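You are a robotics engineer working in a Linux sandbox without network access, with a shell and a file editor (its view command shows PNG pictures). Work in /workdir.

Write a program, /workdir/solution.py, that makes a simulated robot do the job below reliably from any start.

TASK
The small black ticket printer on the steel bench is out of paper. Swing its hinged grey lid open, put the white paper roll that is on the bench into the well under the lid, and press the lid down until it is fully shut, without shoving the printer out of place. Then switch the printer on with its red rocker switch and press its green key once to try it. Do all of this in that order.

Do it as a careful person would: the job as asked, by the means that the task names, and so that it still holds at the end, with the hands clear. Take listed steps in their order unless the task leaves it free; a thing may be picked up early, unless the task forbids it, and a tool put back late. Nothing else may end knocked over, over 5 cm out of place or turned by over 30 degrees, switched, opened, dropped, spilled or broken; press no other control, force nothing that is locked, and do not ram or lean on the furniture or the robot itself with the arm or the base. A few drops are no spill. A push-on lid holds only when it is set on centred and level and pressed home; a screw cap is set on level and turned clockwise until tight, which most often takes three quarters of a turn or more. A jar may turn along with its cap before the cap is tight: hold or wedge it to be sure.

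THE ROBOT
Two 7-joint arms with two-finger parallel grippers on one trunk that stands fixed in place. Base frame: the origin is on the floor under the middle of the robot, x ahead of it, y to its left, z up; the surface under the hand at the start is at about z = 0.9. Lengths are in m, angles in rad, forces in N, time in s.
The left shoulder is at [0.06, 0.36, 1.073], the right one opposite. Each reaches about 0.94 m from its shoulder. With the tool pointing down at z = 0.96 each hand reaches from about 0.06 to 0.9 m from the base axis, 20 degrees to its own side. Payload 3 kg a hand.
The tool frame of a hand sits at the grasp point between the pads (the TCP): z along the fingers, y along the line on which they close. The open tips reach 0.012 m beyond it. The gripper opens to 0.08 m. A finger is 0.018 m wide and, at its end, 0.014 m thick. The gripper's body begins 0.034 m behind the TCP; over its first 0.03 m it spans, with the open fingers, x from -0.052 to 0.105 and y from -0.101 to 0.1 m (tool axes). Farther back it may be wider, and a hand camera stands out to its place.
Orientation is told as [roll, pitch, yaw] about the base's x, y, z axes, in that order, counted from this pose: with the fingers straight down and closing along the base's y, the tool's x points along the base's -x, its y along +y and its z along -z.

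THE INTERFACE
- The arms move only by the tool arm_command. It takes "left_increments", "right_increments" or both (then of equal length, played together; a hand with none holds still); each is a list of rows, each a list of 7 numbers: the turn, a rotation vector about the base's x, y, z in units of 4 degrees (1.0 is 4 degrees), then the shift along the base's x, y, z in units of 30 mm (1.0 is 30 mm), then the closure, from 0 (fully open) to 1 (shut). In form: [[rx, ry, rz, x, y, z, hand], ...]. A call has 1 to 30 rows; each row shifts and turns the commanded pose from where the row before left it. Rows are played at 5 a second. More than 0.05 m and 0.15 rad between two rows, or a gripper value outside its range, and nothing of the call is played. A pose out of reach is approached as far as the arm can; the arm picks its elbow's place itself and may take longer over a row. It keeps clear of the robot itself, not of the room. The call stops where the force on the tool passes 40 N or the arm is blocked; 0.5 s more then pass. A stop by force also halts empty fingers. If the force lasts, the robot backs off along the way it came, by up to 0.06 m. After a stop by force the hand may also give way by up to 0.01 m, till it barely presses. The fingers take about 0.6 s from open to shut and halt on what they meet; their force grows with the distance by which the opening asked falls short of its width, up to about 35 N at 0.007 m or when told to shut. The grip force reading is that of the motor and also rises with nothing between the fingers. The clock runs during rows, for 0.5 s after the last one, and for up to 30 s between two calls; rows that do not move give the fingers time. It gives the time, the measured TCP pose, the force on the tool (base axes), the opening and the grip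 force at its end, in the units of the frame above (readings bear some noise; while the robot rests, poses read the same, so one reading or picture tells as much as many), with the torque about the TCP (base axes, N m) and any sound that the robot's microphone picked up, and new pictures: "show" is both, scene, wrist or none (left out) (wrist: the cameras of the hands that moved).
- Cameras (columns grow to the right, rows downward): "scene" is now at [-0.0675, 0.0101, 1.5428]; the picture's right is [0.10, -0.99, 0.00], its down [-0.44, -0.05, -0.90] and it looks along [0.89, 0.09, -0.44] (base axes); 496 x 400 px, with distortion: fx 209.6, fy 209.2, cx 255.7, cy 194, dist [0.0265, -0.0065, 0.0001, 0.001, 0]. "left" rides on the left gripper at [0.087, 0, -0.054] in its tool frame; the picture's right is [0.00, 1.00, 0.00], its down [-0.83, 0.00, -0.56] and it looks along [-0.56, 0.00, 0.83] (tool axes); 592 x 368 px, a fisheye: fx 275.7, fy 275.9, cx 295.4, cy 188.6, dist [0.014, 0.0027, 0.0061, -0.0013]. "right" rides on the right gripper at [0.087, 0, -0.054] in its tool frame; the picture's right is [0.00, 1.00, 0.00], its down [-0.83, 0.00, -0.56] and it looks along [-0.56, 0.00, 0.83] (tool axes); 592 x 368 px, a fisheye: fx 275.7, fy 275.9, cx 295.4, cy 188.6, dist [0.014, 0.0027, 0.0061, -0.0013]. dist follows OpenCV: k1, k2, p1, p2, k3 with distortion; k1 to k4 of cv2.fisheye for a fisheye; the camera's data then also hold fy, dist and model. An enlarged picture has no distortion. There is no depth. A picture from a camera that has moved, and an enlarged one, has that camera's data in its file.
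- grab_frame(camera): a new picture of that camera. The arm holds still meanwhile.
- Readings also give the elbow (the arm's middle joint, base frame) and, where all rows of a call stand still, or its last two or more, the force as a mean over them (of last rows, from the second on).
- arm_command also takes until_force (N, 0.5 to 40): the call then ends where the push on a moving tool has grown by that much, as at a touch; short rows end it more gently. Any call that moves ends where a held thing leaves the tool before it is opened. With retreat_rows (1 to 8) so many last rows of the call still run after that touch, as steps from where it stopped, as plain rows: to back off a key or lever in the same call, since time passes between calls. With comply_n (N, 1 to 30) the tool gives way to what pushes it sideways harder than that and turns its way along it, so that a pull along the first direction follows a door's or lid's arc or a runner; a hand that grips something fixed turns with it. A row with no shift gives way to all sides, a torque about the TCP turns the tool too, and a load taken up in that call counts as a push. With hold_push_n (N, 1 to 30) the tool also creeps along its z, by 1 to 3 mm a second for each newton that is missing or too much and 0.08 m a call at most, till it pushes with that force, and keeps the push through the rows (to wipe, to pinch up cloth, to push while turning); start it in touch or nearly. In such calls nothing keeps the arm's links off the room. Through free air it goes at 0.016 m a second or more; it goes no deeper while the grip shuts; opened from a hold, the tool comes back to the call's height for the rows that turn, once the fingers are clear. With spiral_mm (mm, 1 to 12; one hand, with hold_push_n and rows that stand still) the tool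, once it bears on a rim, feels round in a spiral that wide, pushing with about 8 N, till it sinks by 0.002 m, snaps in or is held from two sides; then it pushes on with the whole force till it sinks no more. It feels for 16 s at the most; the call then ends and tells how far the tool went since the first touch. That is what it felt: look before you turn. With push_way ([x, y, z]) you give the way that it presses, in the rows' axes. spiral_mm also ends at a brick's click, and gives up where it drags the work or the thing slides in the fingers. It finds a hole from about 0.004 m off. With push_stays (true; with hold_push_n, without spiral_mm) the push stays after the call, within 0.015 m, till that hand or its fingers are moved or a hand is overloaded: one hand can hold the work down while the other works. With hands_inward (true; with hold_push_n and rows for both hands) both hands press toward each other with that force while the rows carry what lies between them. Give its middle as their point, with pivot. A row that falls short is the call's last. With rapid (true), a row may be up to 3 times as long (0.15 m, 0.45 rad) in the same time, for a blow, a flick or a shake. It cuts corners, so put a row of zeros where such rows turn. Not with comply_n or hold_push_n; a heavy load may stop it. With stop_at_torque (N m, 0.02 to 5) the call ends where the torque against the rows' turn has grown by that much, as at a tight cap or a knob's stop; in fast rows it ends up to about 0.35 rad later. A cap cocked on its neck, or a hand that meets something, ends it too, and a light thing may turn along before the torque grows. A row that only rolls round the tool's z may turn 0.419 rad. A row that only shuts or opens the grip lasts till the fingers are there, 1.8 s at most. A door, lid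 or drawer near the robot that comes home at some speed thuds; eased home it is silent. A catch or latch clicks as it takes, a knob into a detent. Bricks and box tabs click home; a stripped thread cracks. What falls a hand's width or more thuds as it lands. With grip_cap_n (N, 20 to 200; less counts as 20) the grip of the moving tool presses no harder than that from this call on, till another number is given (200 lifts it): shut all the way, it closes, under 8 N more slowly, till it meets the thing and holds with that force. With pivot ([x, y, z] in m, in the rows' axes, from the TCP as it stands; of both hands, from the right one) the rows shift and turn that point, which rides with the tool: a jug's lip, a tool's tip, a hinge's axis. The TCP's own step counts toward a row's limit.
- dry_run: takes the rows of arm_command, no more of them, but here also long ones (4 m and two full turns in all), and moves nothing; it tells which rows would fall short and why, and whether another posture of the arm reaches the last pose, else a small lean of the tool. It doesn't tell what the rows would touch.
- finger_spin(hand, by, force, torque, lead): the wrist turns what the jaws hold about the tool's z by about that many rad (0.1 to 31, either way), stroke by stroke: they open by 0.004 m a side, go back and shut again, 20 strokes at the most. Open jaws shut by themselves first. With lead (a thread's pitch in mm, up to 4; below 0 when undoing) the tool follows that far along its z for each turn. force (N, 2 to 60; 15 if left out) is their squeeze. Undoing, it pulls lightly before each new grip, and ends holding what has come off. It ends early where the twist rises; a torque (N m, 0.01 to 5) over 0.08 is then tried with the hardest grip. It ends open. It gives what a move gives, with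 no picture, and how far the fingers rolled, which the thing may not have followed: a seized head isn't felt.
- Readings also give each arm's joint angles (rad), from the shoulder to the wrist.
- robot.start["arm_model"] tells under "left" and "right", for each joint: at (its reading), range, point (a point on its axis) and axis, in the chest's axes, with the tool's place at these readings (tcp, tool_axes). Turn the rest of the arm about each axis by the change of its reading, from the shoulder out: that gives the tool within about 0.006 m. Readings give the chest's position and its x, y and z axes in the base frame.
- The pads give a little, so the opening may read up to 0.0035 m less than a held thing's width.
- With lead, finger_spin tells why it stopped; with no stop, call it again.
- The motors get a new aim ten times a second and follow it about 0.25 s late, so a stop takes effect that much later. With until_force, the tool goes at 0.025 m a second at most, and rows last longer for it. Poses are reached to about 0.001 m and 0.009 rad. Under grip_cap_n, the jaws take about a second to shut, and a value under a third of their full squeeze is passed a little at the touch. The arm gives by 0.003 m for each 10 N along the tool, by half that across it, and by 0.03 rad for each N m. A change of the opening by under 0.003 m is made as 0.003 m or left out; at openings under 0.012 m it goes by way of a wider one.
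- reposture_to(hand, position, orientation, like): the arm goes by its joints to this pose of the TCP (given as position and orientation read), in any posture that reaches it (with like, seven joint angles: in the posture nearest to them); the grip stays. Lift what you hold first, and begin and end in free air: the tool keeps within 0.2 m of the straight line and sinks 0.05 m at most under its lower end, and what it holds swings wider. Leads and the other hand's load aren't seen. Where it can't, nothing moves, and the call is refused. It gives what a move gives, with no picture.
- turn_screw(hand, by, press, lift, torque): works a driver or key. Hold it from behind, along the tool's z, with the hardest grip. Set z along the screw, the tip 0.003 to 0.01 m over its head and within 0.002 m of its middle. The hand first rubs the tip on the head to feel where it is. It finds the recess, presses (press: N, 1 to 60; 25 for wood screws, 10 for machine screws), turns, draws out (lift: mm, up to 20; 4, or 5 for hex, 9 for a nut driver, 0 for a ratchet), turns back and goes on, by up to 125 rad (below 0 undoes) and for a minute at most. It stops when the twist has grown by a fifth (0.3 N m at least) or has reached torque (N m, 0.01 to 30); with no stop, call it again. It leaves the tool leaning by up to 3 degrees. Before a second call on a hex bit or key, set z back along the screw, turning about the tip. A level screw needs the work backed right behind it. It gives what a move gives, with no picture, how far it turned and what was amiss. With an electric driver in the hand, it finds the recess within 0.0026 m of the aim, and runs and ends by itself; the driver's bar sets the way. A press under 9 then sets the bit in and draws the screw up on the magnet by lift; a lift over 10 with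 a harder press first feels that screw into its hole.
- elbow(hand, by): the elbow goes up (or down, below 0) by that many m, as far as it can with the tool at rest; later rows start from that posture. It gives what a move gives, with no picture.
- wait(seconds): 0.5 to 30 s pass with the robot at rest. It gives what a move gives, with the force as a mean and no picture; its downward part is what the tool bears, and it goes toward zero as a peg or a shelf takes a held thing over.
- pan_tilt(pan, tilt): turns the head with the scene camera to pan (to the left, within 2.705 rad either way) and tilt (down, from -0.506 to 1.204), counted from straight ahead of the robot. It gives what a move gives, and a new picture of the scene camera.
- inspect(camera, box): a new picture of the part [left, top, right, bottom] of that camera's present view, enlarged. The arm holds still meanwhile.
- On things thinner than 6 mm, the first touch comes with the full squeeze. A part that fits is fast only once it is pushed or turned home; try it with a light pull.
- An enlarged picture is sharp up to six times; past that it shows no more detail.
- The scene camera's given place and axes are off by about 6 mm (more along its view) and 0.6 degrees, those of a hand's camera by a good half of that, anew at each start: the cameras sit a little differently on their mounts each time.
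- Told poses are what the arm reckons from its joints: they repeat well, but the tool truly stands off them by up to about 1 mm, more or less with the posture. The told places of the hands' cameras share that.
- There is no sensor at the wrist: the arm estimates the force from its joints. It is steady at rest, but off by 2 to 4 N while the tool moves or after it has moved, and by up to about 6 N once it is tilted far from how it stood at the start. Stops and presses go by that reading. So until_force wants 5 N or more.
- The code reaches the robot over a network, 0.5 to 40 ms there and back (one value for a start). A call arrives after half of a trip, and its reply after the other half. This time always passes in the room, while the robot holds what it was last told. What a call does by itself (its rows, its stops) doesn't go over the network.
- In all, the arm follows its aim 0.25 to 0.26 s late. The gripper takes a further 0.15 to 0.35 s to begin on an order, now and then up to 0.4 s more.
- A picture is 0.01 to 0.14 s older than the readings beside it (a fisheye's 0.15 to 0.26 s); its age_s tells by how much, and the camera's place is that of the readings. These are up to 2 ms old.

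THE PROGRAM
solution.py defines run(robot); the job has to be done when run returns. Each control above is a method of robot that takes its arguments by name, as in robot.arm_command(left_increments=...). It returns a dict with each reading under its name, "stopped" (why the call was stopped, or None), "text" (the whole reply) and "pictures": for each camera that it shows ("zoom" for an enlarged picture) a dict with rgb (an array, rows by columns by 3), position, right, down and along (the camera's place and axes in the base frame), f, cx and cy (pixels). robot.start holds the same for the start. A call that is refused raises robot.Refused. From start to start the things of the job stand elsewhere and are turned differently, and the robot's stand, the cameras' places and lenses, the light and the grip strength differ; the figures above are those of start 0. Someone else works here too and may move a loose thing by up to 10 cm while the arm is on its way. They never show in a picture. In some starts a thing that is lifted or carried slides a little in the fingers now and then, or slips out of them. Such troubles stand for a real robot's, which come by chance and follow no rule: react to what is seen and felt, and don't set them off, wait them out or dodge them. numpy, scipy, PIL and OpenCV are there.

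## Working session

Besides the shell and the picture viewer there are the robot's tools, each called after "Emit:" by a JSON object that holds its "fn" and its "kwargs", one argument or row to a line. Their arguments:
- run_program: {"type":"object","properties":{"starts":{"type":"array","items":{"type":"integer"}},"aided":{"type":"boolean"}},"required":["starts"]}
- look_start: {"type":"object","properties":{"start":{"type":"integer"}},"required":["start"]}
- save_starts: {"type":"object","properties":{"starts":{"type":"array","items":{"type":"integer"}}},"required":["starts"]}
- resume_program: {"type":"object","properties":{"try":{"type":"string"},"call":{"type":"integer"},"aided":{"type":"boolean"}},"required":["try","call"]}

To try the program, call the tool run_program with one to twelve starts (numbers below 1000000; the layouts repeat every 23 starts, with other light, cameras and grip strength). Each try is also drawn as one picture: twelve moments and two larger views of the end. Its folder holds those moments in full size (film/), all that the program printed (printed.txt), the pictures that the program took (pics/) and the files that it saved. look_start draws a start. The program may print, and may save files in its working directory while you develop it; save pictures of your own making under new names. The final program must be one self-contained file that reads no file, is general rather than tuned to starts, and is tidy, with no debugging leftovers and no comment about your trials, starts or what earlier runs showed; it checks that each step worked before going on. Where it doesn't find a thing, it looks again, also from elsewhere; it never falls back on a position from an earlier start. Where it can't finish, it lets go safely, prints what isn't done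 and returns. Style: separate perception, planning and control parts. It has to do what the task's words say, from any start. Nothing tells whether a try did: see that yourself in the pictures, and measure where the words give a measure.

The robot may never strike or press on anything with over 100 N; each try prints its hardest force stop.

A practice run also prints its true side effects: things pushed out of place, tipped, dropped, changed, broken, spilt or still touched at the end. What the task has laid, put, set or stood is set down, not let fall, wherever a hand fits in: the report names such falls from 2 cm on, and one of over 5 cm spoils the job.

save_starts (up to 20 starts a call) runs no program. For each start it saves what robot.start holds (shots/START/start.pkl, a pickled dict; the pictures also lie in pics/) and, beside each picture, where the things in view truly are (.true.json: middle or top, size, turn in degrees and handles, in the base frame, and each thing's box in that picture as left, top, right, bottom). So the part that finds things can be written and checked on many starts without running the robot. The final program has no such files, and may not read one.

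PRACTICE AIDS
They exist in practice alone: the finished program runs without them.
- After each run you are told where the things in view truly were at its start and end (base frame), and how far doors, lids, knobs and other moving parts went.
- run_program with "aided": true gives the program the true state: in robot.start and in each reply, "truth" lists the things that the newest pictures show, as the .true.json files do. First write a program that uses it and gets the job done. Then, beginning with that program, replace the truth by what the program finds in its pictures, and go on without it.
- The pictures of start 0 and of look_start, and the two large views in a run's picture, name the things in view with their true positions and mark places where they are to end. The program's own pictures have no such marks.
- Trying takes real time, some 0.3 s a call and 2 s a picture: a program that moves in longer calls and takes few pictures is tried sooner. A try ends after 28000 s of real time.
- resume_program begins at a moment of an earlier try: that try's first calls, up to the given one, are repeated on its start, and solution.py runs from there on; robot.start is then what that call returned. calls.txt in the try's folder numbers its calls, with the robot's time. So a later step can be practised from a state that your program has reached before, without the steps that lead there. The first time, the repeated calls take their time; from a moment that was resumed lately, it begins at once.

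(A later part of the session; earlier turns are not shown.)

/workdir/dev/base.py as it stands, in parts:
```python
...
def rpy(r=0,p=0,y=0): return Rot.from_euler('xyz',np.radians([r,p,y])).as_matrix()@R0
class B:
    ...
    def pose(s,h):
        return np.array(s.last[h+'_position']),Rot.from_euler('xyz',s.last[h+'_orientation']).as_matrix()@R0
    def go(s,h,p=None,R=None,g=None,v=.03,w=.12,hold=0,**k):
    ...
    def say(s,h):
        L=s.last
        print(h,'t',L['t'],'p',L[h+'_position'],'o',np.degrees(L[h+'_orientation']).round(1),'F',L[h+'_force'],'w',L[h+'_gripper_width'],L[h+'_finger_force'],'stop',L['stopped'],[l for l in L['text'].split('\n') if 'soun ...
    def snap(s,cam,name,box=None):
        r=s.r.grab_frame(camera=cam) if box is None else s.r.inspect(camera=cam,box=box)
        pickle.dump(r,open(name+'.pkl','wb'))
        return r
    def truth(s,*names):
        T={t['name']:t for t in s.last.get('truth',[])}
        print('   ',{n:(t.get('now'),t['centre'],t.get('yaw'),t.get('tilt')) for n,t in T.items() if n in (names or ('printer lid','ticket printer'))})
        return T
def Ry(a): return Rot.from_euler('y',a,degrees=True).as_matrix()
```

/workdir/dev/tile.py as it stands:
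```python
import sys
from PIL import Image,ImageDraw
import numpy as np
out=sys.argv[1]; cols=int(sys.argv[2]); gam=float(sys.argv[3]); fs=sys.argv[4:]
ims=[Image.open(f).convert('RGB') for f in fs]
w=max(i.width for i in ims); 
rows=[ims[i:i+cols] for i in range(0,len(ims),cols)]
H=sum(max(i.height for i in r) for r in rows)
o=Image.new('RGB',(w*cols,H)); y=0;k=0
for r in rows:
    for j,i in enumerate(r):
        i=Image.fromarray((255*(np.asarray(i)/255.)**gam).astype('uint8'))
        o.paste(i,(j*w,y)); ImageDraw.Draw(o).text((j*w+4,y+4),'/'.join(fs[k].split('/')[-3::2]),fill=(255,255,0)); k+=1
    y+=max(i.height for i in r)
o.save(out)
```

```bash
cd /workdir/runs/006_start0; head -14 printed.txt; cd pics;  python3 ../../../dev/tile.py /workdir/dev/t.png 3 0.8 $(ls *.png | grep -v ^000)
```

```text
left t 2.4 p [0.6202, 0.0495, 1.2] o [  0.    0.1 -60.3] F [-0.4, -0.5, 0.4] w 0.08 0.1 stop None []
left t 4.7 p [0.7602, 0.0915, 1.1003] o [  0.  -45.2 -79.6] F [-1.6, 1.2, 0.2] w 0.08 0.0 stop None []
right t 7.6 p [0.6977, -0.1604, 1.0497] o [  0.  -27.9   0.1] F [-1.8, -0.5, -0.1] w 0.064 0.1 stop None []
right t 10.7 p [0.7262, -0.1601, 0.9945] o [  0.  -27.9   0.1] F [-2.1, -0.2, 0.3] w 0.064 0.0 stop None []
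right t 13.1 p [0.7255, -0.1586, 0.9943] o [  0.  -27.9   0. ] F [-0.6, 4.1, 0.2] w 0.0438 18.4 stop None []
    {'printer lid': (0.0, [0.781, -0.16, 0.979], None, None), 'ticket printer': (None, [0.747, -0.16, 0.937], -90.0, 0)}
right t 14.8 p [0.7297, -0.1589, 1.0139] o [  0.1 -27.6   0. ] F [-8.2, 6.0, -1.3] w 0.044 18.2 stop None []
    {'printer lid': (9.2, [0.782, -0.161, 0.989], None, None), 'ticket printer': (None, [0.747, -0.16, 0.937], -90.0, 0)}
right t 16.6 p [0.7396, -0.1595, 1.0359] o [  0.  -27.8  -0.2] F [-9.9, 5.5, -0.5] w 0.044 22.2 stop None []
    {'printer lid': (20.0, [0.788, -0.161, 1.001], None, None), 'ticket printer': (None, [0.749, -0.161, 0.937], -90.0, 0)}
right t 18.4 p [0.7519, -0.1604, 1.0541] o [  0.  -27.9  -0.4] F [-9.4, 4.0, 1.5] w 0.0438 21.7 stop None []
    {'printer lid': (29.8, [0.795, -0.162, 1.011], None, None), 'ticket printer': (None, [0.751, -0.162, 0.937], -91.0, 0)}
right t 20.2 p [0.767, -0.1609, 1.0724] o [  0.1 -28.4   0.1] F [-13.4, 2.6, 6.5] w 0.0438 21.6 stop None []
    {'printer lid': (40.8, [0.803, -0.162, 1.021], None, None), 'ticket printer': (None, [0.751, -0.162, 0.937], -90.0, 0)}
```

View /workdir/dev/t.png

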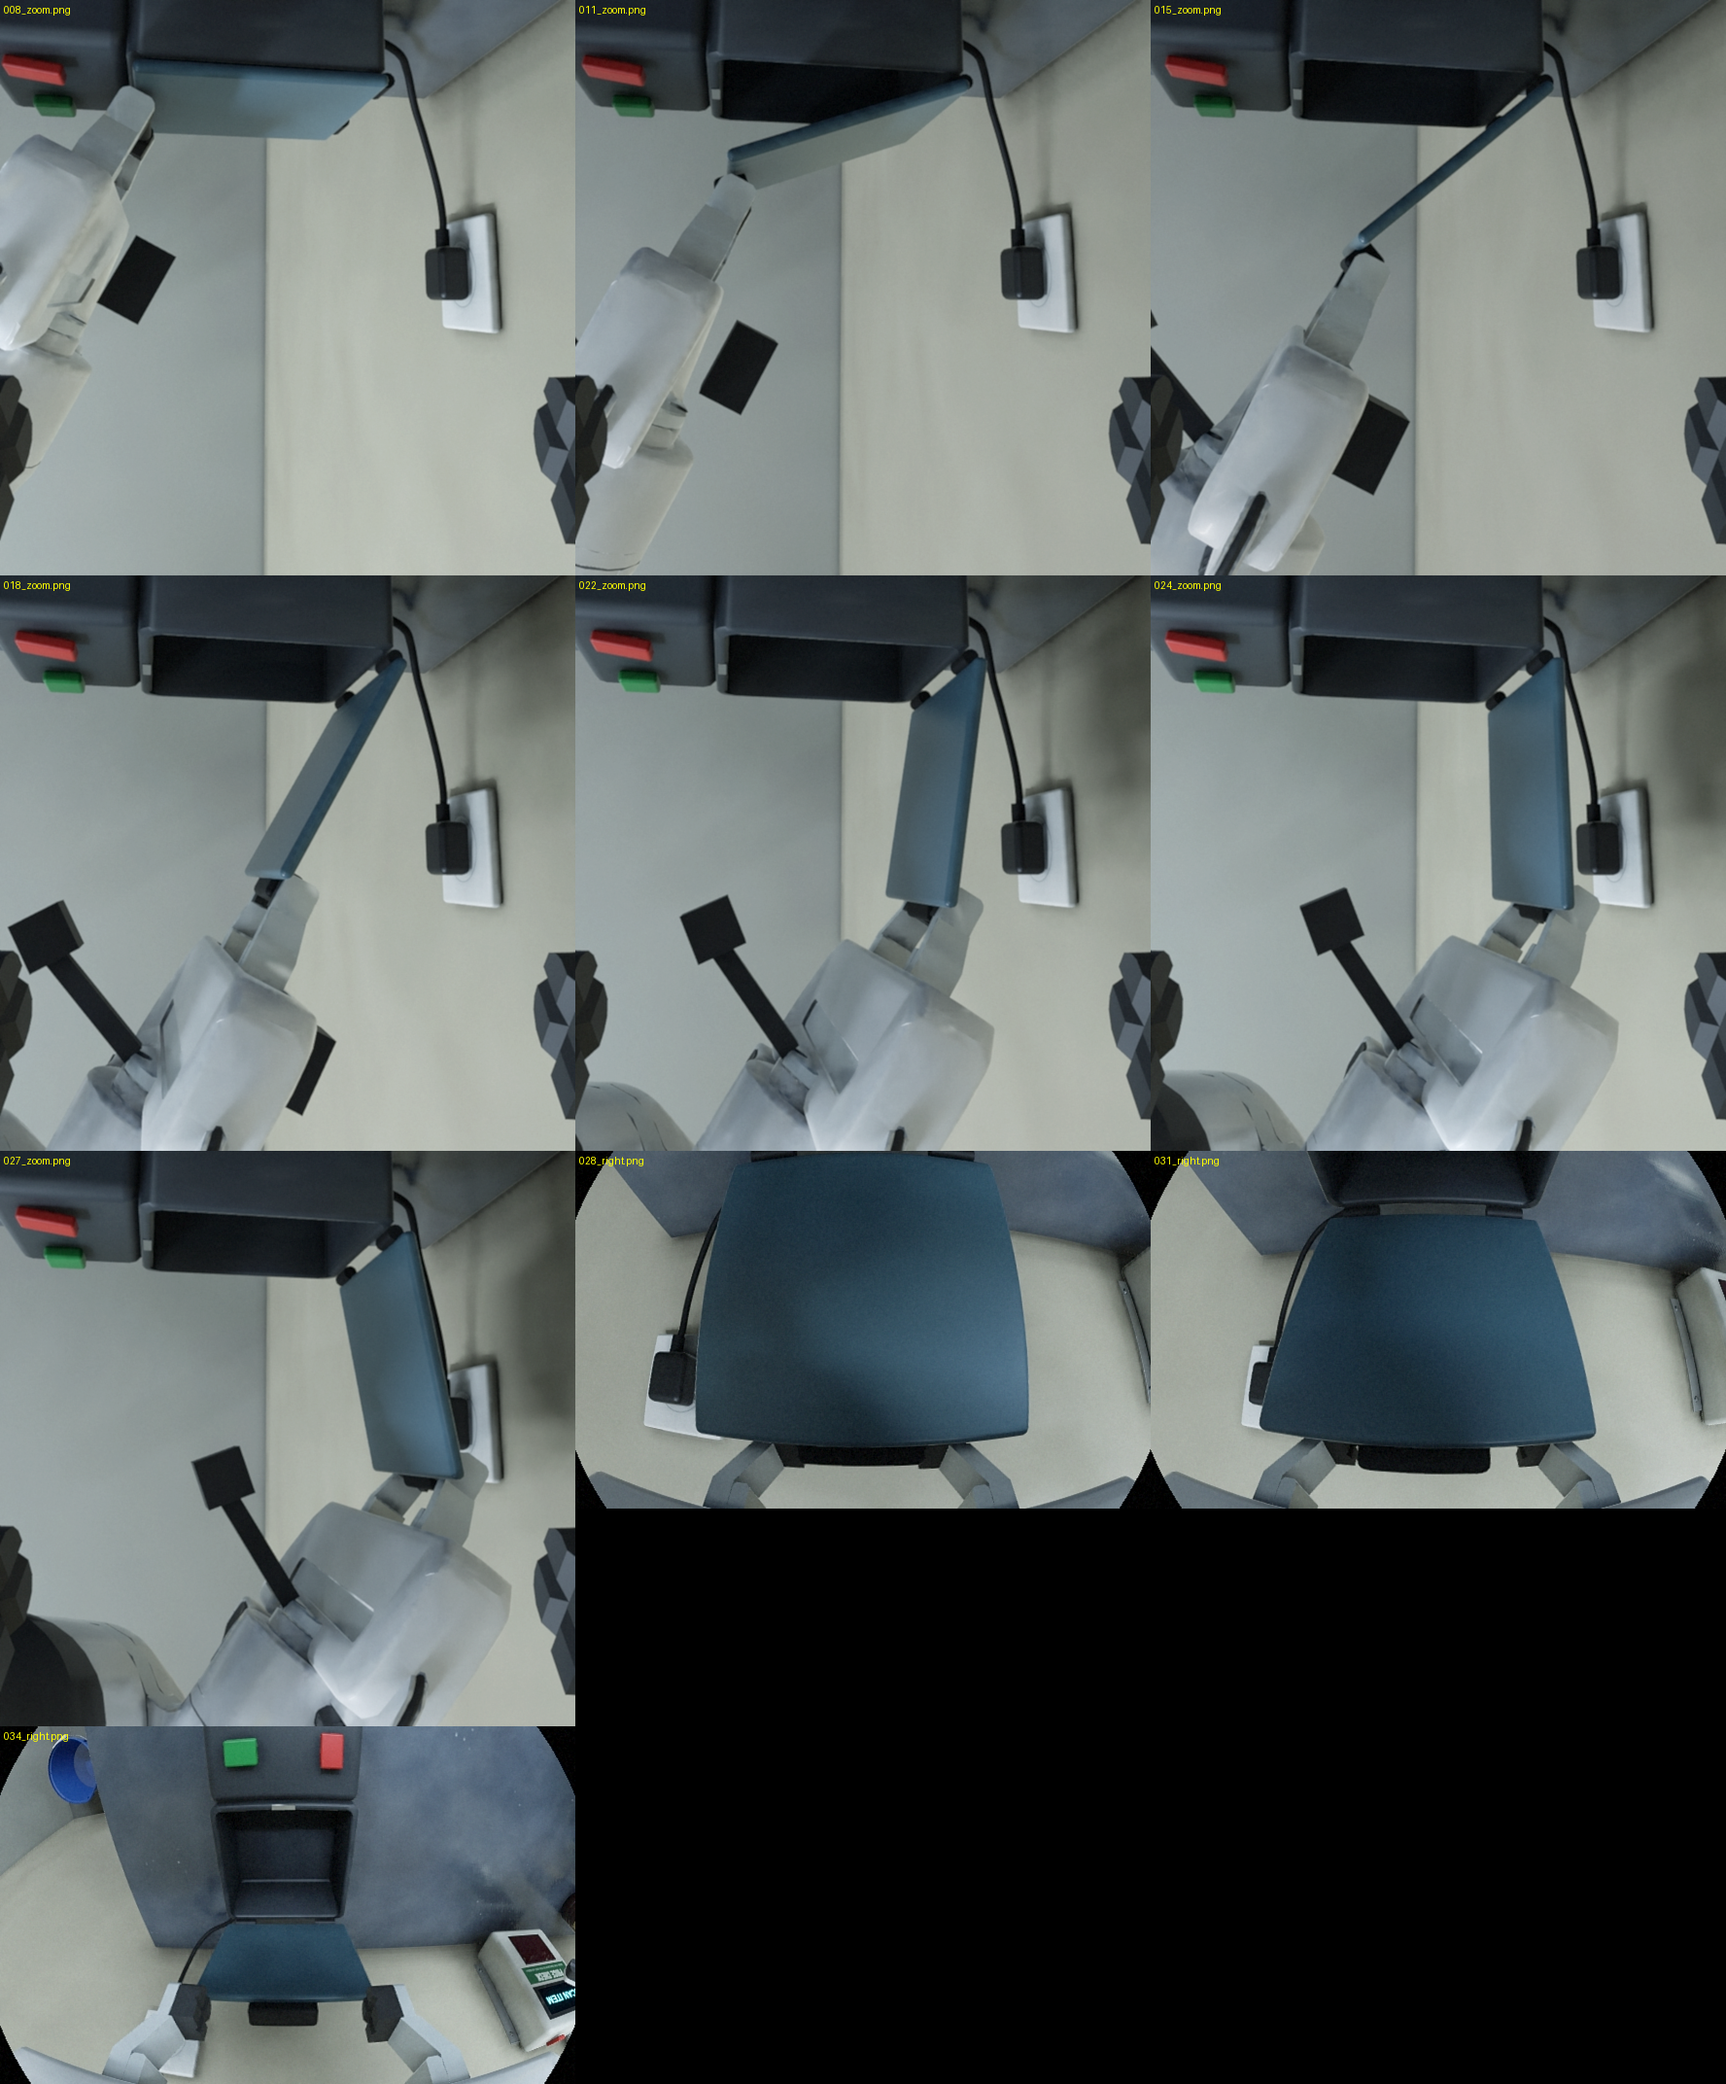

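```bash
cd /workdir; cat dev/base.py > solution.py; cat >> solution.py <<'E'
def run(robot):
    b=B(robot)
    piv=np.array([.847,-.16,.975])
    def pitch(th): return min(-28+th,-10)
    def at(th,pl=np.array([-.119,0,.015]),pt=np.array([0,0,.005])):
        R=rpy(0,pitch(th),0); return piv+Ry(th)@pl-R@pt,R
    p,R=at(0); z=R[:,2]
    b.go('right',p-z*.06,R,g=.2)
    b.go('right',p,R,v=.01,until_force=8)
    b.go('right',g=1,grip_cap_n=20,hold=3); b.truth()
    for th in range(8,81,8):
        b.go('right',*at(th),v=.005); b.truth()
    b.go('right',g=.2,hold=3); b.truth()
    p,R=b.pose('right')
    b.go('right',p+Ry(80)@[-.03,0,0]); b.truth()
    b.go('right',[.77,-.16,1.13],rpy(0,-20,0),g=1); b.truth()
    R=rpy(0,-35,0)
    def push(th): return piv+Ry(th)@np.array([-.10,0,-.012])
    b.go('right',push(65),R); b.truth()
    for th in (75,85,92,97): b.go('right',push(th),R,v=.006); b.truth()
    b.go('right',[.76,-.16,1.13],rpy(0,-8,0),g=0); b.truth()
    b.snap('right','a')
    R=rpy(0,-8,0)
    b.go('right',[.538,.011,1.05],R)
    b.snap('right','a')
    b.go('right',[.538,.011,.949],R,v=.02)
    b.go('right',g=1,grip_cap_n=200,hold=3)
    b.snap('right','a')
    b.go('right',[.538,.011,1.06],R)
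    T=b.truth('ticket paper roll','ticket printer')
    c=np.array(T['ticket printer']['centre'])+[.034,0,0]
    b.go('right',[c[0],c[1],1.05],R)
    b.snap('right','a')
    b.go('right',[c[0],c[1],.98],R,v=.015,until_force=8)
    b.go('right',[c[0],c[1],.95],R,v=.004,until_force=6)
    print(b.last['text'].split('\n')[:3],b.last['stopped'])
    b.snap('right','a'); b.truth('ticket paper roll','ticket printer')
    b.go('right',g=1-.062/.08,hold=3)
    b.go('right',[c[0],c[1],1.03],R,v=.015)
    b.go('right',[.76,-.16,1.13],R); b.truth('ticket paper roll','ticket printer','printer lid')
    b.snap('right','a')
    R=rpy(0,-35,0)
    def hook(th,u=.122): return piv+Ry(th)@np.array([-u,0,.022])
    b.go('right',[.83,-.16,1.14],R,g=.15)
    b.go('right',hook(100,.145),R); b.truth()
    b.go('right',hook(100),R,v=.005); b.truth()
    for th in (90,80,72,66,62,58,54,50,46,42): b.go('right',hook(th),rpy(0,-35+(100-th)*.4,0),v=.004,hold=5); b.truth()
    b.go('right',[.745,-.16,1.02],rpy(0,-15,0),g=1); b.truth()
    b.go('right',[.745,-.16,.98],v=.004,until_force=12); b.truth()
    b.go('right',[.745,-.16,1.02])
    b.snap('right','a')
    T=b.truth()
    N=('printer power switch','green print key','ticket printer')
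    R=rpy(0,-15,0)
    s=np.array(T['printer power switch']['centre'])+[.008+.004,0,.014]
    b.go('right',s+[0,0,.01],R)
    for k in range(11):
        b.go('right',s+[0,0,.004-.001*k],R,hold=2); b.truth(*N)
    b.go('right',s+[0,0,.03],R)
    b.snap('right','a')
    s=np.array(T['green print key']['centre'])+[.004,0,.015]
    b.go('right',s+[0,0,.01],R)
    for k in range(11):
        b.go('right',s+[0,0,.003-.001*k],R,hold=2); b.truth(*N)
    b.go('right',s+[0,0,.03],R)
    b.last=robot.wait(seconds=3); b.say('right')
    b.go('right',[.66,-.16,1.07],rpy(0,-15,0),g=0)
    b.snap('right','a')
E
```

```text
(no output)
```

Emit:
{"fn": "run_program", "kwargs": {
  "starts": [0],
  "aided": true
}}

```text
start 0: the program ran to its end; ended at 84 s after 86 calls; force stops 0; side effects: none; picture: runs/007_start0/film.png
truly, at the start (base frame, m): printer lid middle [0.78, -0.16, 0.979], turned to -0.0 degrees (shut 0.0, open 100.0); ticket paper roll middle [0.538, 0.011, 0.93], turned -85.0 degrees; printer power switch middle [0.684, -0.125, 0.975], turned to 8.0 degrees (shut 8.0, open -8.0); green print key middle [0.684, -0.19, 0.974], slid to -0.0 (shut 0.0, open 0.004); measuring jug middle [0.57, 0.235, 0.972], turned -110.0 degrees; ticket printer middle [0.747, -0.16, 0.937], turned -90.0 degrees
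truly, at the end (base frame, m): printer lid middle [0.828, -0.162, 1.039], turned to 69.7 degrees (shut 0.0, open 100.0); ticket paper roll middle [0.538, 0.011, 0.93], turned -85.0 degrees; printer roll well top [0.786, -0.162, 0.911], turned -91.0 degrees; printer power switch middle [0.685, -0.125, 0.975], turned to 8.0 degrees (shut 8.0, open -8.0); green print key middle [0.684, -0.19, 0.974], slid to -0.0 (shut 0.0, open 0.004); ticket printer middle [0.748, -0.161, 0.937], turned -91.0 degrees; ticket printer cord middle [0.916, -0.269, 0.945]; ticket printer plug middle [0.969, -0.31, 1.06], turned -90.0 degrees; price checker switch middle [0.947, 0.205, 1.12], turned to -8.0 degrees (shut 8.0, open -8.0); measuring jug middle [0.57, 0.235, 0.972], turned -110.0 degrees
truly, parts that move: printer lid turns from 0 (shut) to 100 (open) degrees: -0 at the start, -0 to 79.5 on the way, 69.7 at the end; printer power switch turns from 8 (shut) to -8 (open) degrees: 8 at the start, 8 to 8 on the way, 8 at the end; green print key slides from 0 (shut) to 4 (open) mm: -0 at the start, -0 to -0 on the way, -0 at the end; price checker switch turns from 8 (shut) to -8 (open) degrees: -8 at the start, -8 to -8 on the way, -8 at the end
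 0.974], None, None), 'ticket printer': (None, [0.748, -0.161, 0.937], -91.0, 0)}
right t 74.4 p [0.8406, -0.1433, 1.0831] o [ -2.1 -13.   -0.2] F [-1.1, 0.5, -0.5] w 0.0 27.2 stop None []
    {'printer power switch': (8.0, [0.685, -0.125, 0.975], None, None), 'green print key': (-0.0, [0.684, -0.19, 0.974], None, None), 'ticket printer': (None, [0.748, -0.161, 0.937], -91.0, 0)}
right t 75.2 p [0.8406, -0.1432, 1.0832] o [ -2.  -13.   -0.2] F [-1.7, -0.2, -0.2] w 0.0 27.7 stop None []
    {'printer power switch': (8.0, [0.685, -0.125, 0.975], None, None), 'green print key': (-0.0, [0.684, -0.19, 0.974], None, None), 'ticket printer': (None, [0.748, -0.161, 0.937], -91.0, 0)}
right t 75.9 p [0.8406, -0.1432, 1.0832] o [ -2.  -13.   -0.2] F [-1.6, -0.2, -0.1] w 0.0 27.5 stop None []
    {'printer power switch': (8.0, [0.685, -0.125, 0.975], None, None), 'green print key': (-0.0, [0.684, -0.19, 0.974], None, None), 'ticket printer': (None, [0.748, -0.161, 0.937], -91.0, 0)}
right t 76.6 p [0.8399, -0.1435, 1.082] o [ -2.  -13.   -0.2] F [-0.1, 0.0, 1.3] w 0.0 27.4 stop None []
    {'printer power switch': (8.0, [0.685, -0.125, 0.975], None, None), 'green print key': (-0.0, [0.684, -0.19, 0.974], None, None), 'ticket printer': (None, [0.748, -0.161, 0.937], -91.0, 0)}
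right t 77.4 p [0.8398, -0.1432, 1.0822] o [ -2.  -13.   -0.2] F [0.1, -0.1, 1.1] w 0.0 27.6 stop None []
    {'printer power switch': (8.0, [0.685, -0.125, 0.975], None, None), 'green print key': (-0.0, [0.684, -0.19, 0.974], None, None), 'ticket printer': (None, [0.748, -0.161, 0.937], -91.0, 0)}
right t 78.1 p [0.8388, -0.1436, 1.0808] o [ -2.1 -12.5  -0.2] F [-1.4, 0.4, -0.5] w 0.0 27.1 stop None []
    {'printer power switch': (8.0, [0.685, -0.125, 0.975], None, None), 'green print key': (-0.0, [0.684, -0.19, 0.974], None, None), 'ticket printer': (None, [0.748, -0.161, 0.937], -91.0, 0)}
right t 78.9 p [0.839, -0.1438, 1.0798] o [ -2.1 -12.5  -0.2] F [-1.1, 1.3, 0.6] w 0.0 27.3 stop None []
    {'printer power switch': (8.0, [0.685, -0.125, 0.975], None, None), 'green print key': (-0.0, [0.684, -0.19, 0.974], None, None), 'ticket printer': (None, [0.748, -0.161, 0.937], -91.0, 0)}
right t 79.6 p [0.839, -0.1437, 1.0799] o [ -2.1 -12.5  -0.2] F [-1.1, 1.3, 0.6] w 0.0 27.6 stop None []
right t 83.1 p [0.839, -0.1437, 1.0799] o [ -2.1 -12.5  -0.2] F [-1.1, 1.3, 0.5] w 0.0 27.7 stop None []
right t 84.4 p [0.8377, -0.144, 1.08] o [ -2.2 -12.1  -0.1] F [-0.2, -0.2, 0.2] w 0.08 0.1 stop None []
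```

```bash
cd /workdir/runs/007_start0; head -75 printed.txt | cut -c1-250
```

```text
right t 3.0 p [0.6966, -0.159, 1.0474] o [  0.2 -27.7  -0.2] F [-1.0, 0.1, 0.8] w 0.064 0.0 stop None []
right t 5.9 p [0.7259, -0.1598, 0.9944] o [  0. -28.   0.] F [-2.9, 1.0, 1.6] w 0.0638 0.1 stop None []
right t 8.3 p [0.7256, -0.1585, 0.9946] o [  0.  -28.3   0.1] F [-2.4, 1.5, 1.9] w 0.0438 17.6 stop None []
    {'printer lid': (-0.0, [0.78, -0.16, 0.979], None, None), 'ticket printer': (None, [0.747, -0.16, 0.937], -90.0, 0)}
right t 9.6 p [0.7293, -0.1588, 1.01] o [  0.  -20.1   0.2] F [-0.5, 4.5, -3.0] w 0.0438 17.2 stop None []
    {'printer lid': (7.4, [0.781, -0.16, 0.987], None, None), 'ticket printer': (None, [0.747, -0.16, 0.937], -90.0, 0)}
right t 11.0 p [0.736, -0.1598, 1.0268] o [  0.1 -11.6  -0.5] F [0.0, 5.9, -2.7] w 0.0438 18.0 stop None []
    {'printer lid': (15.6, [0.785, -0.162, 0.997], None, None), 'ticket printer': (None, [0.748, -0.161, 0.937], -91.0, 0)}
right t 12.4 p [0.7435, -0.1603, 1.0416] o [  0.3 -10.   -0.2] F [-4.1, 6.4, -2.5] w 0.0438 17.9 stop None []
    {'printer lid': (23.4, [0.788, -0.162, 1.005], None, None), 'ticket printer': (None, [0.748, -0.161, 0.937], -91.0, 0)}
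right t 13.7 p [0.7528, -0.16, 1.0557] o [ -0.1 -10.    0.1] F [-4.4, 6.3, -1.5] w 0.044 17.6 stop None []
    {'printer lid': (31.1, [0.793, -0.162, 1.013], None, None), 'ticket printer': (None, [0.748, -0.161, 0.937], -91.0, 0)}
right t 15.1 p [0.7646, -0.1603, 1.0691] o [ -0.1 -10.1   0.1] F [-5.7, 3.9, 1.1] w 0.044 18.3 stop None []
    {'printer lid': (39.4, [0.799, -0.162, 1.02], None, None), 'ticket printer': (None, [0.748, -0.161, 0.937], -91.0, 0)}
right t 16.4 p [0.7775, -0.1604, 1.0807] o [ 0.  -9.9 -0.1] F [-6.0, 4.9, 2.0] w 0.0438 17.6 stop None []
    {'printer lid': (47.6, [0.806, -0.162, 1.027], None, None), 'ticket printer': (None, [0.748, -0.161, 0.937], -91.0, 0)}
right t 17.8 p [0.7917, -0.1605, 1.0898] o [  0.5 -10.   -0.1] F [-7.9, 2.0, 7.3] w 0.0438 17.1 stop None []
    {'printer lid': (55.3, [0.813, -0.162, 1.032], None, None), 'ticket printer': (None, [0.748, -0.161, 0.937], -91.0, 0)}
right t 19.1 p [0.8071, -0.1608, 1.0959] o [  0.  -10.    0.1] F [-7.2, 0.4, 10.0] w 0.0438 21.5 stop None []
    {'printer lid': (63.1, [0.821, -0.162, 1.036], None, None), 'ticket printer': (None, [0.748, -0.161, 0.937], -91.0, 0)}
right t 20.4 p [0.8234, -0.1611, 1.0997] o [  0.  -10.2   0. ] F [-6.7, 0.1, 12.4] w 0.0438 20.7 stop None []
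    {'printer lid': (71.0, [0.83, -0.162, 1.039], None, None), 'ticket printer': (None, [0.748, -0.161, 0.937], -91.0, 0)}
right t 21.8 p [0.841, -0.1612, 1.1011] o [ -0.1 -10.5  -0.1] F [-4.7, -3.6, 15.2] w 0.0438 21.7 stop None []
    {'printer lid': (79.3, [0.839, -0.162, 1.041], None, None), 'ticket printer': (None, [0.748, -0.161, 0.937], -91.0, 0)}
right t 24.1 p [0.8415, -0.1612, 1.1011] o [ -0.1 -10.5  -0.1] F [-2.2, -1.3, 0.4] w 0.0638 0.1 stop None []
    {'printer lid': (79.5, [0.839, -0.162, 1.041], None, None), 'ticket printer': (None, [0.748, -0.161, 0.937], -91.0, 0)}
right t 25.3 p [0.8347, -0.16, 1.1197] o [ -0.6 -10.    0.1] F [-0.6, 0.3, -0.7] w 0.0638 0.0 stop None []
    {'printer lid': (79.5, [0.839, -0.162, 1.041], None, None), 'ticket printer': (None, [0.748, -0.161, 0.937], -91.0, 0)}
right t 26.9 p [0.8272, -0.1597, 1.1219] o [ -0.8 -11.6   0.4] F [-1.0, 0.1, -0.9] w 0.0438 0.1 stop None []
    {'printer lid': (79.5, [0.839, -0.162, 1.041], None, None), 'ticket printer': (None, [0.748, -0.161, 0.937], -91.0, 0)}
right t 27.6 p [0.8288, -0.1593, 1.122] o [ -0.8 -11.6   0.4] F [-2.3, -0.6, -0.3] w 0.0238 0.0 stop None []
    {'printer lid': (79.5, [0.839, -0.162, 1.041], None, None), 'ticket printer': (None, [0.748, -0.161, 0.937], -91.0, 0)}
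right t 28.4 p [0.8289, -0.1593, 1.1218] o [ -0.8 -11.6   0.4] F [-2.0, -0.4, -0.5] w 0.0034 0.1 stop None []
    {'printer lid': (79.5, [0.839, -0.162, 1.041], None, None), 'ticket printer': (None, [0.748, -0.161, 0.937], -91.0, 0)}
right t 29.1 p [0.8296, -0.1591, 1.1218] o [ -0.7 -12.1   0.4] F [-1.6, -0.6, -0.6] w 0.0 24.6 stop None []
    {'printer lid': (79.5, [0.839, -0.162, 1.041], None, None), 'ticket printer': (None, [0.748, -0.161, 0.937], -91.0, 0)}
right t 29.8 p [0.8306, -0.159, 1.1209] o [ -0.7 -12.1   0.4] F [-1.8, -1.0, 0.3] w 0.0 25.2 stop None []
    {'printer lid': (79.5, [0.839, -0.162, 1.041], None, None), 'ticket printer': (None, [0.748, -0.161, 0.937], -91.0, 0)}
right t 30.6 p [0.8315, -0.1581, 1.1209] o [ -0.7 -12.5   0.4] F [-1.7, 0.7, 0.0] w 0.0 24.5 stop None []
    {'printer lid': (79.5, [0.839, -0.162, 1.041], None, None), 'ticket printer': (None, [0.748, -0.161, 0.937], -91.0, 0)}
right t 31.8 p [0.8302, -0.1579, 1.1211] o [ -0.7 -12.1   0.4] F [-1.2, 0.5, -0.9] w 0.0795 0.1 stop None []
    {'printer lid': (79.5, [0.839, -0.162, 1.041], None, None), 'ticket printer': (None, [0.748, -0.161, 0.937], -91.0, 0)}
right t 32.6 p [0.8292, -0.157, 1.121] o [ -0.7 -12.    0.4] F [-0.7, 0.3, -0.3] w 0.0795 0.0 stop None []
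right t 33.6 p [0.828, -0.1552, 1.12] o [ -0.7 -12.1   0.4] F [-0.6, -0.4, 0.6] w 0.0795 0.1 stop None []
right t 35.7 p [0.828, -0.1551, 1.1201] o [ -0.7 -12.1   0.4] F [-0.7, -0.3, 0.6] w 0.0 27.5 stop None []
right t 36.5 p [0.8269, -0.1542, 1.12] o [ -0.8 -11.6   0.5] F [-1.4, -0.8, -0.3] w 0.0 27.7 stop None []
    {'ticket paper roll': (None, [0.538, 0.011, 0.93], -85.0, 0), 'ticket printer': (None, [0.748, -0.161, 0.937], -91.0, 0)}
right t 37.2 p [0.8261, -0.1534, 1.1166] o [ -0.8 -11.4   0.5] F [-0.6, -0.1, 0.1] w 0.0 26.6 stop None []
right t 38.1 p [0.8262, -0.1537, 1.1129] o [ -0.8 -11.    0.4] F [-1.8, -0.3, 3.1] w 0.0 27.1 stop None []
right t 39.2 p [0.8263, -0.1539, 1.1129] o [ -0.8 -10.8   0.4] F [-0.7, -0.7, 1.4] w 0.0 26.9 stop stopped in row 3 (right hand): the force on the tool changed by as much as was asked; the commanded pose now lies on the row's line, as far along as th
['t: 39.2', 'left_position: [0.4671, 0.1309, 1.3306]', 'left_orientation: [0.0, 0.0, 0.0]'] stopped in row 3 (right hand): the force on the tool changed by as much as was asked; the commanded pose now lies on the row's line, as far along as the tool 
    {'ticket paper roll': (None, [0.538, 0.011, 0.93], -85.0, 0), 'ticket printer': (None, [0.748, -0.161, 0.937], -91.0, 0)}
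right t 41.1 p [0.8262, -0.1536, 1.1128] o [ -0.7 -10.9   0.4] F [-0.7, -0.6, -0.9] w 0.0618 0.1 stop None []
right t 41.9 p [0.826, -0.1539, 1.1106] o [ -0.7 -10.5   0.4] F [-0.9, 0.7, -0.3] w 0.0618 0.0 stop None []
right t 42.6 p [0.8244, -0.1533, 1.112] o [ -0.8 -10.4   0.3] F [-0.3, 0.2, -1.4] w 0.0618 0.0 stop None []
    {'printer lid': (79.2, [0.839, -0.162, 1.041], None, None), 'ticket paper roll': (None, [0.538, 0.011, 0.93], -85.0, 0), 'ticket printer': (None, [0.748, -0.161, 0.937], -91.0, 0)}
right t 43.9 p [0.8253, -0.1532, 1.1118] o [ -0.8 -10.4   0.4] F [-1.5, 0.2, -0.3] w 0.0677 0.1 stop None []
right t 44.6 p [0.8358, -0.1535, 1.1128] o [ -1.1 -13.    0.5] F [-0.7, 0.8, 0.1] w 0.0677 0.0 stop None []
    {'printer lid': (79.2, [0.839, -0.162, 1.041], None, None), 'ticket printer': (None, [0.748, -0.161, 0.937], -91.0, 0)}
right t 45.7 p [0.8429, -0.1538, 1.1121] o [ -0.9 -14.6   0.3] F [-0.9, 0.5, -0.1] w 0.0677 0.0 stop None []
    {'printer lid': (79.2, [0.839, -0.162, 1.041], None, None), 'ticket printer': (None, [0.748, -0.161, 0.937], -91.0, 0)}
right t 48.9 p [0.8614, -0.1537, 1.1091] o [ -0.8 -19.5   0.2] F [-2.0, 0.0, 0.5] w 0.0677 0.1 stop None []
    {'printer lid': (79.2, [0.839, -0.162, 1.041], None, None), 'ticket printer': (None, [0.748, -0.161, 0.937], -91.0, 0)}
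right t 49.6 p [0.8628, -0.1532, 1.1087] o [ -0.7 -19.9   0.2] F [-1.7, 0.3, -0.6] w 0.0677 0.1 stop None []
    {'printer lid': (79.2, [0.839, -0.162, 1.041], None, None), 'ticket printer': (None, [0.748, -0.161, 0.937], -91.0, 0)}
right t 50.4 p [0.8626, -0.1533, 1.1089] o [ -0.8 -19.9   0.2] F [-1.2, 0.0, -0.1] w 0.0677 0.1 stop None []
    {'printer lid': (79.2, [0.839, -0.162, 1.041], None, None), 'ticket printer': (None, [0.748, -0.161, 0.937], -91.0, 0)}
right t 51.1 p [0.8626, -0.1533, 1.1089] o [ -0.8 -19.9   0.2] F [-1.1, 0.0, -0.1] w 0.0677 0.0 stop None []
    {'printer lid': (79.2, [0.839, -0.162, 1.041], None, None), 'ticket printer': (None, [0.748, -0.161, 0.937], -91.0, 0)}
right t 51.8 p [0.8611, -0.1525, 1.109] o [ -0.8 -19.5   0.2] F [-0.6, -0.1, 0.5] w 0.0677 0.1 stop None []
    {'printer lid': (79.2, [0.839, -0.162, 1.041], None, None), 'ticket printer': (None, [0.748, -0.161, 0.937], -91.0, 0)}
right t 52.6 p [0.8605, -0.1531, 1.109] o [ -0.8 -19.5   0.2] F [-1.0, 0.2, -0.9] w 0.0677 0.0 stop None []
    {'printer lid': (79.2, [0.839, -0.162, 1.041], None, None), 'ticket printer': (None, [0.748, -0.161, 0.937], -91.0, 0)}
right t 53.5 p [0.8594, -0.1531, 1.1077] o [ -0.9 -18.9   0.2] F [-1.2, 0.4, 0.0] w 0.0677 0.0 stop None []
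    {'printer lid': (79.2, [0.839, -0.162, 1.041], None, None), 'ticket printer': (None, [0.748, -0.161, 0.937], -91.0, 0)}
```

View /workdir/runs/007_start0/film.png

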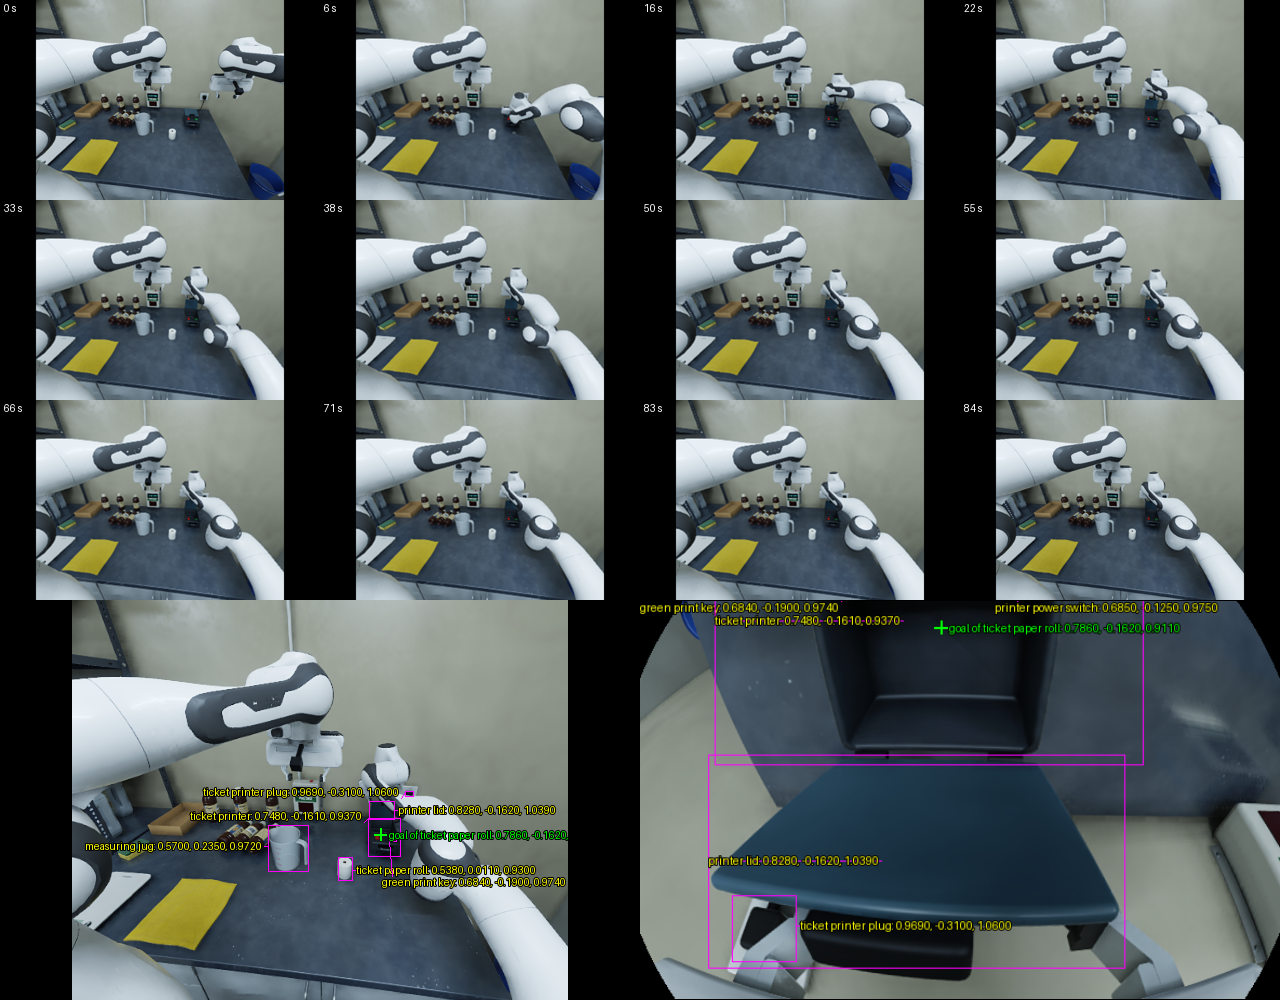

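```bash
cd /workdir; head -20 runs/007_start0/calls.txt; cat dev/base.py > solution.py; cat >> solution.py <<'E'
def show(r):
    print({k:v for k,v in r.items() if k not in('text','truth','pictures') and not k.startswith(('left_','chest','head'))})
def run(robot):
    b=B(robot); show(robot.start)
    p,R=b.pose('right')
    show(b.go('right',p+Ry(80)@[-.03,0,0]))
    show(b.go('right',[.77,-.16,1.13],rpy(0,-20,0),g=1))
    r=robot.reposture_to(hand='right',position=[.74,-.16,1.14],orientation=[0,-.35,0]); show(r); b.last=r
    show(b.go('right',[.70,-.16,1.13],rpy(0,-20,0),g=1))
    show(robot.elbow(hand='right',by=.1))
    show(robot.elbow(hand='right',by=-.1))
E
```

```text
1 3.0 s arm_command
2 5.9 s arm_command
3 8.3 s arm_command
4 9.6 s arm_command
5 11.0 s arm_command
6 12.4 s arm_command
7 13.7 s arm_command
8 15.1 s arm_command
9 16.4 s arm_command
10 17.8 s arm_command
11 19.1 s arm_command
12 20.4 s arm_command
13 21.8 s arm_command
14 24.1 s arm_command
15 25.3 s arm_command
16 26.9 s arm_command
17 27.6 s arm_command
18 28.4 s arm_command
19 29.1 s arm_command
20 29.8 s arm_command
```

Emit:
{"fn": "resume_program", "kwargs": {
  "try": "007_start0",
  "call": 14,
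  "aided": true
}}

```text
start 0: the program ran to its end; ended at 35 s after 6 calls; force stops 0; side effects: none; picture: runs/008_start0/film.png
truly, at the start (base frame, m): printer lid middle [0.78, -0.16, 0.979], turned to -0.0 degrees (shut 0.0, open 100.0); ticket paper roll middle [0.538, 0.011, 0.93], turned -85.0 degrees; printer power switch middle [0.684, -0.125, 0.975], turned to 8.0 degrees (shut 8.0, open -8.0); green print key middle [0.684, -0.19, 0.974], slid to -0.0 (shut 0.0, open 0.004); measuring jug middle [0.57, 0.235, 0.972], turned -110.0 degrees; ticket printer middle [0.747, -0.16, 0.937], turned -90.0 degrees
truly, at the end (base frame, m): printer lid middle [0.839, -0.162, 1.041], turned to 79.5 degrees (shut 0.0, open 100.0); ticket paper roll middle [0.538, 0.011, 0.93], turned -85.0 degrees; printer roll well top [0.786, -0.162, 0.911], turned -91.0 degrees; printer power switch middle [0.685, -0.125, 0.975], turned to 8.0 degrees (shut 8.0, open -8.0); green print key middle [0.684, -0.19, 0.974], slid to -0.0 (shut 0.0, open 0.004); ticket printer middle [0.748, -0.161, 0.937], turned -91.0 degrees; ticket printer cord middle [0.916, -0.269, 0.945]; ticket printer plug middle [0.969, -0.31, 1.06], turned -90.0 degrees; measuring jug middle [0.57, 0.235, 0.972], turned -110.0 degrees; price checker switch middle [0.947, 0.205, 1.12], turned to -8.0 degrees (shut 8.0, open -8.0)
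truly, parts that move: printer lid turns from 0 (shut) to 100 (open) degrees: -0 at the start, -0 to 79.5 on the way, 79.5 at the end; printer power switch turns from 8 (shut) to -8 (open) degrees: 8 at the start, 8 to 8 on the way, 8 at the end; green print key slides from 0 (shut) to 4 (open) mm: -0 at the start, -0 to -0 on the way, -0 at the end; price checker switch turns from 8 (shut) to -8 (open) degrees: -8 at the start, -8 to -8 on the way, -8 at the end
84, -0.175, 1.567, 0.281], 'right_elbow': [0.362, -0.276, 1.1659], "right joints allow a turn about the tool's z of": [0.0, 0.0]}
right t 26.9 p [0.8279, -0.1595, 1.1228] o [ -0.8 -11.7   0.4] F [-1.2, -0.2, -0.7] w 0.0438 0.1 stop None []
{'stopped': None, 't': 26.9, 'right_position': [0.8279, -0.1595, 1.1228], 'right_orientation': [-0.014, -0.204, 0.007], 'right_force': [-1.2, -0.2, -0.7], 'right_moment': [0.01, -0.18, -0.15], 'right_gripper_width': 0.0438, 'right_finger_force': 0.1, 'right_joint angles': [0.265, 1.176, 0.129, 0.101, -0.192, 1.67, 0.26], 'right_elbow': [0.3689, -0.265, 1.1189], 'right hand out of reach, approached as far as the arm can': 'row 1 (row 1: joint 4 at its end (1 is at the shoulder); short by 0.012 m and 0.035 rad)', "right joints allow a turn about the tool's z of": [1.745, -3.84]}
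{'stopped': None, 't': 30.1, 'right_position': [0.7396, -0.1607, 1.1399], 'right_orientation': [0.0, -0.351, 0.0], 'right_force': [-0.3, -1.0, -0.2], 'right_moment': [0.18, -0.06, -0.3], 'right_gripper_width': 0.0, 'right_finger_force': 24.9, 'right_joint angles': [0.326, 0.283, -0.023, 1.621, -0.124, 0.904, 0.365], 'right_elbow': [0.219, -0.308, 1.3529]}
right t 31.0 p [0.7006, -0.1596, 1.1301] o [  0.  -20.2   0. ] F [0.0, 0.3, -1.0] w 0.0 25.0 stop None []
{'stopped': None, 't': 31.0, 'right_position': [0.7006, -0.1596, 1.1301], 'right_orientation': [0.0, -0.353, 0.0], 'right_force': [0.0, 0.3, -1.0], 'right_moment': [0.02, -0.19, -0.24], 'right_gripper_width': 0.0, 'right_finger_force': 25.0, 'right_joint angles': [0.34, 0.169, -0.017, 1.803, -0.145, 0.838, 0.403], 'right_elbow': [0.1868, -0.3159, 1.3711], "right joints allow a turn about the tool's z of": [1.745, -4.014]}
{'stopped': None, 't': 31.8, 'right_position': [0.7003, -0.1597, 1.1298], 'right_orientation': [0.0, -0.351, 0.0], 'right_force': [-0.6, 0.7, -0.5], 'right_moment': [0.0, -0.26, -0.27], 'right_gripper_width': 0.0, 'right_finger_force': 24.6, 'right_joint angles': [0.34, 0.169, -0.017, 1.803, -0.143, 0.841, 0.401], 'right_elbow': [0.1868, -0.3159, 1.3711], 'right hand out of reach, approached as far as the arm can': 'row 1'}
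{'stopped': None, 't': 34.6, 'right_position': [0.7, -0.1588, 1.1299], 'right_orientation': [0.0, -0.351, 0.002], 'right_force': [-0.4, -0.3, -0.1], 'right_moment': [0.15, -0.18, -0.23], 'right_gripper_width': 0.0, 'right_finger_force': 25.4, 'right_joint angles': [1.511, 0.888, -1.602, 1.738, 0.97, 1.148, -0.23], 'right_elbow': [0.1571, -0.1221, 1.2739]}
```

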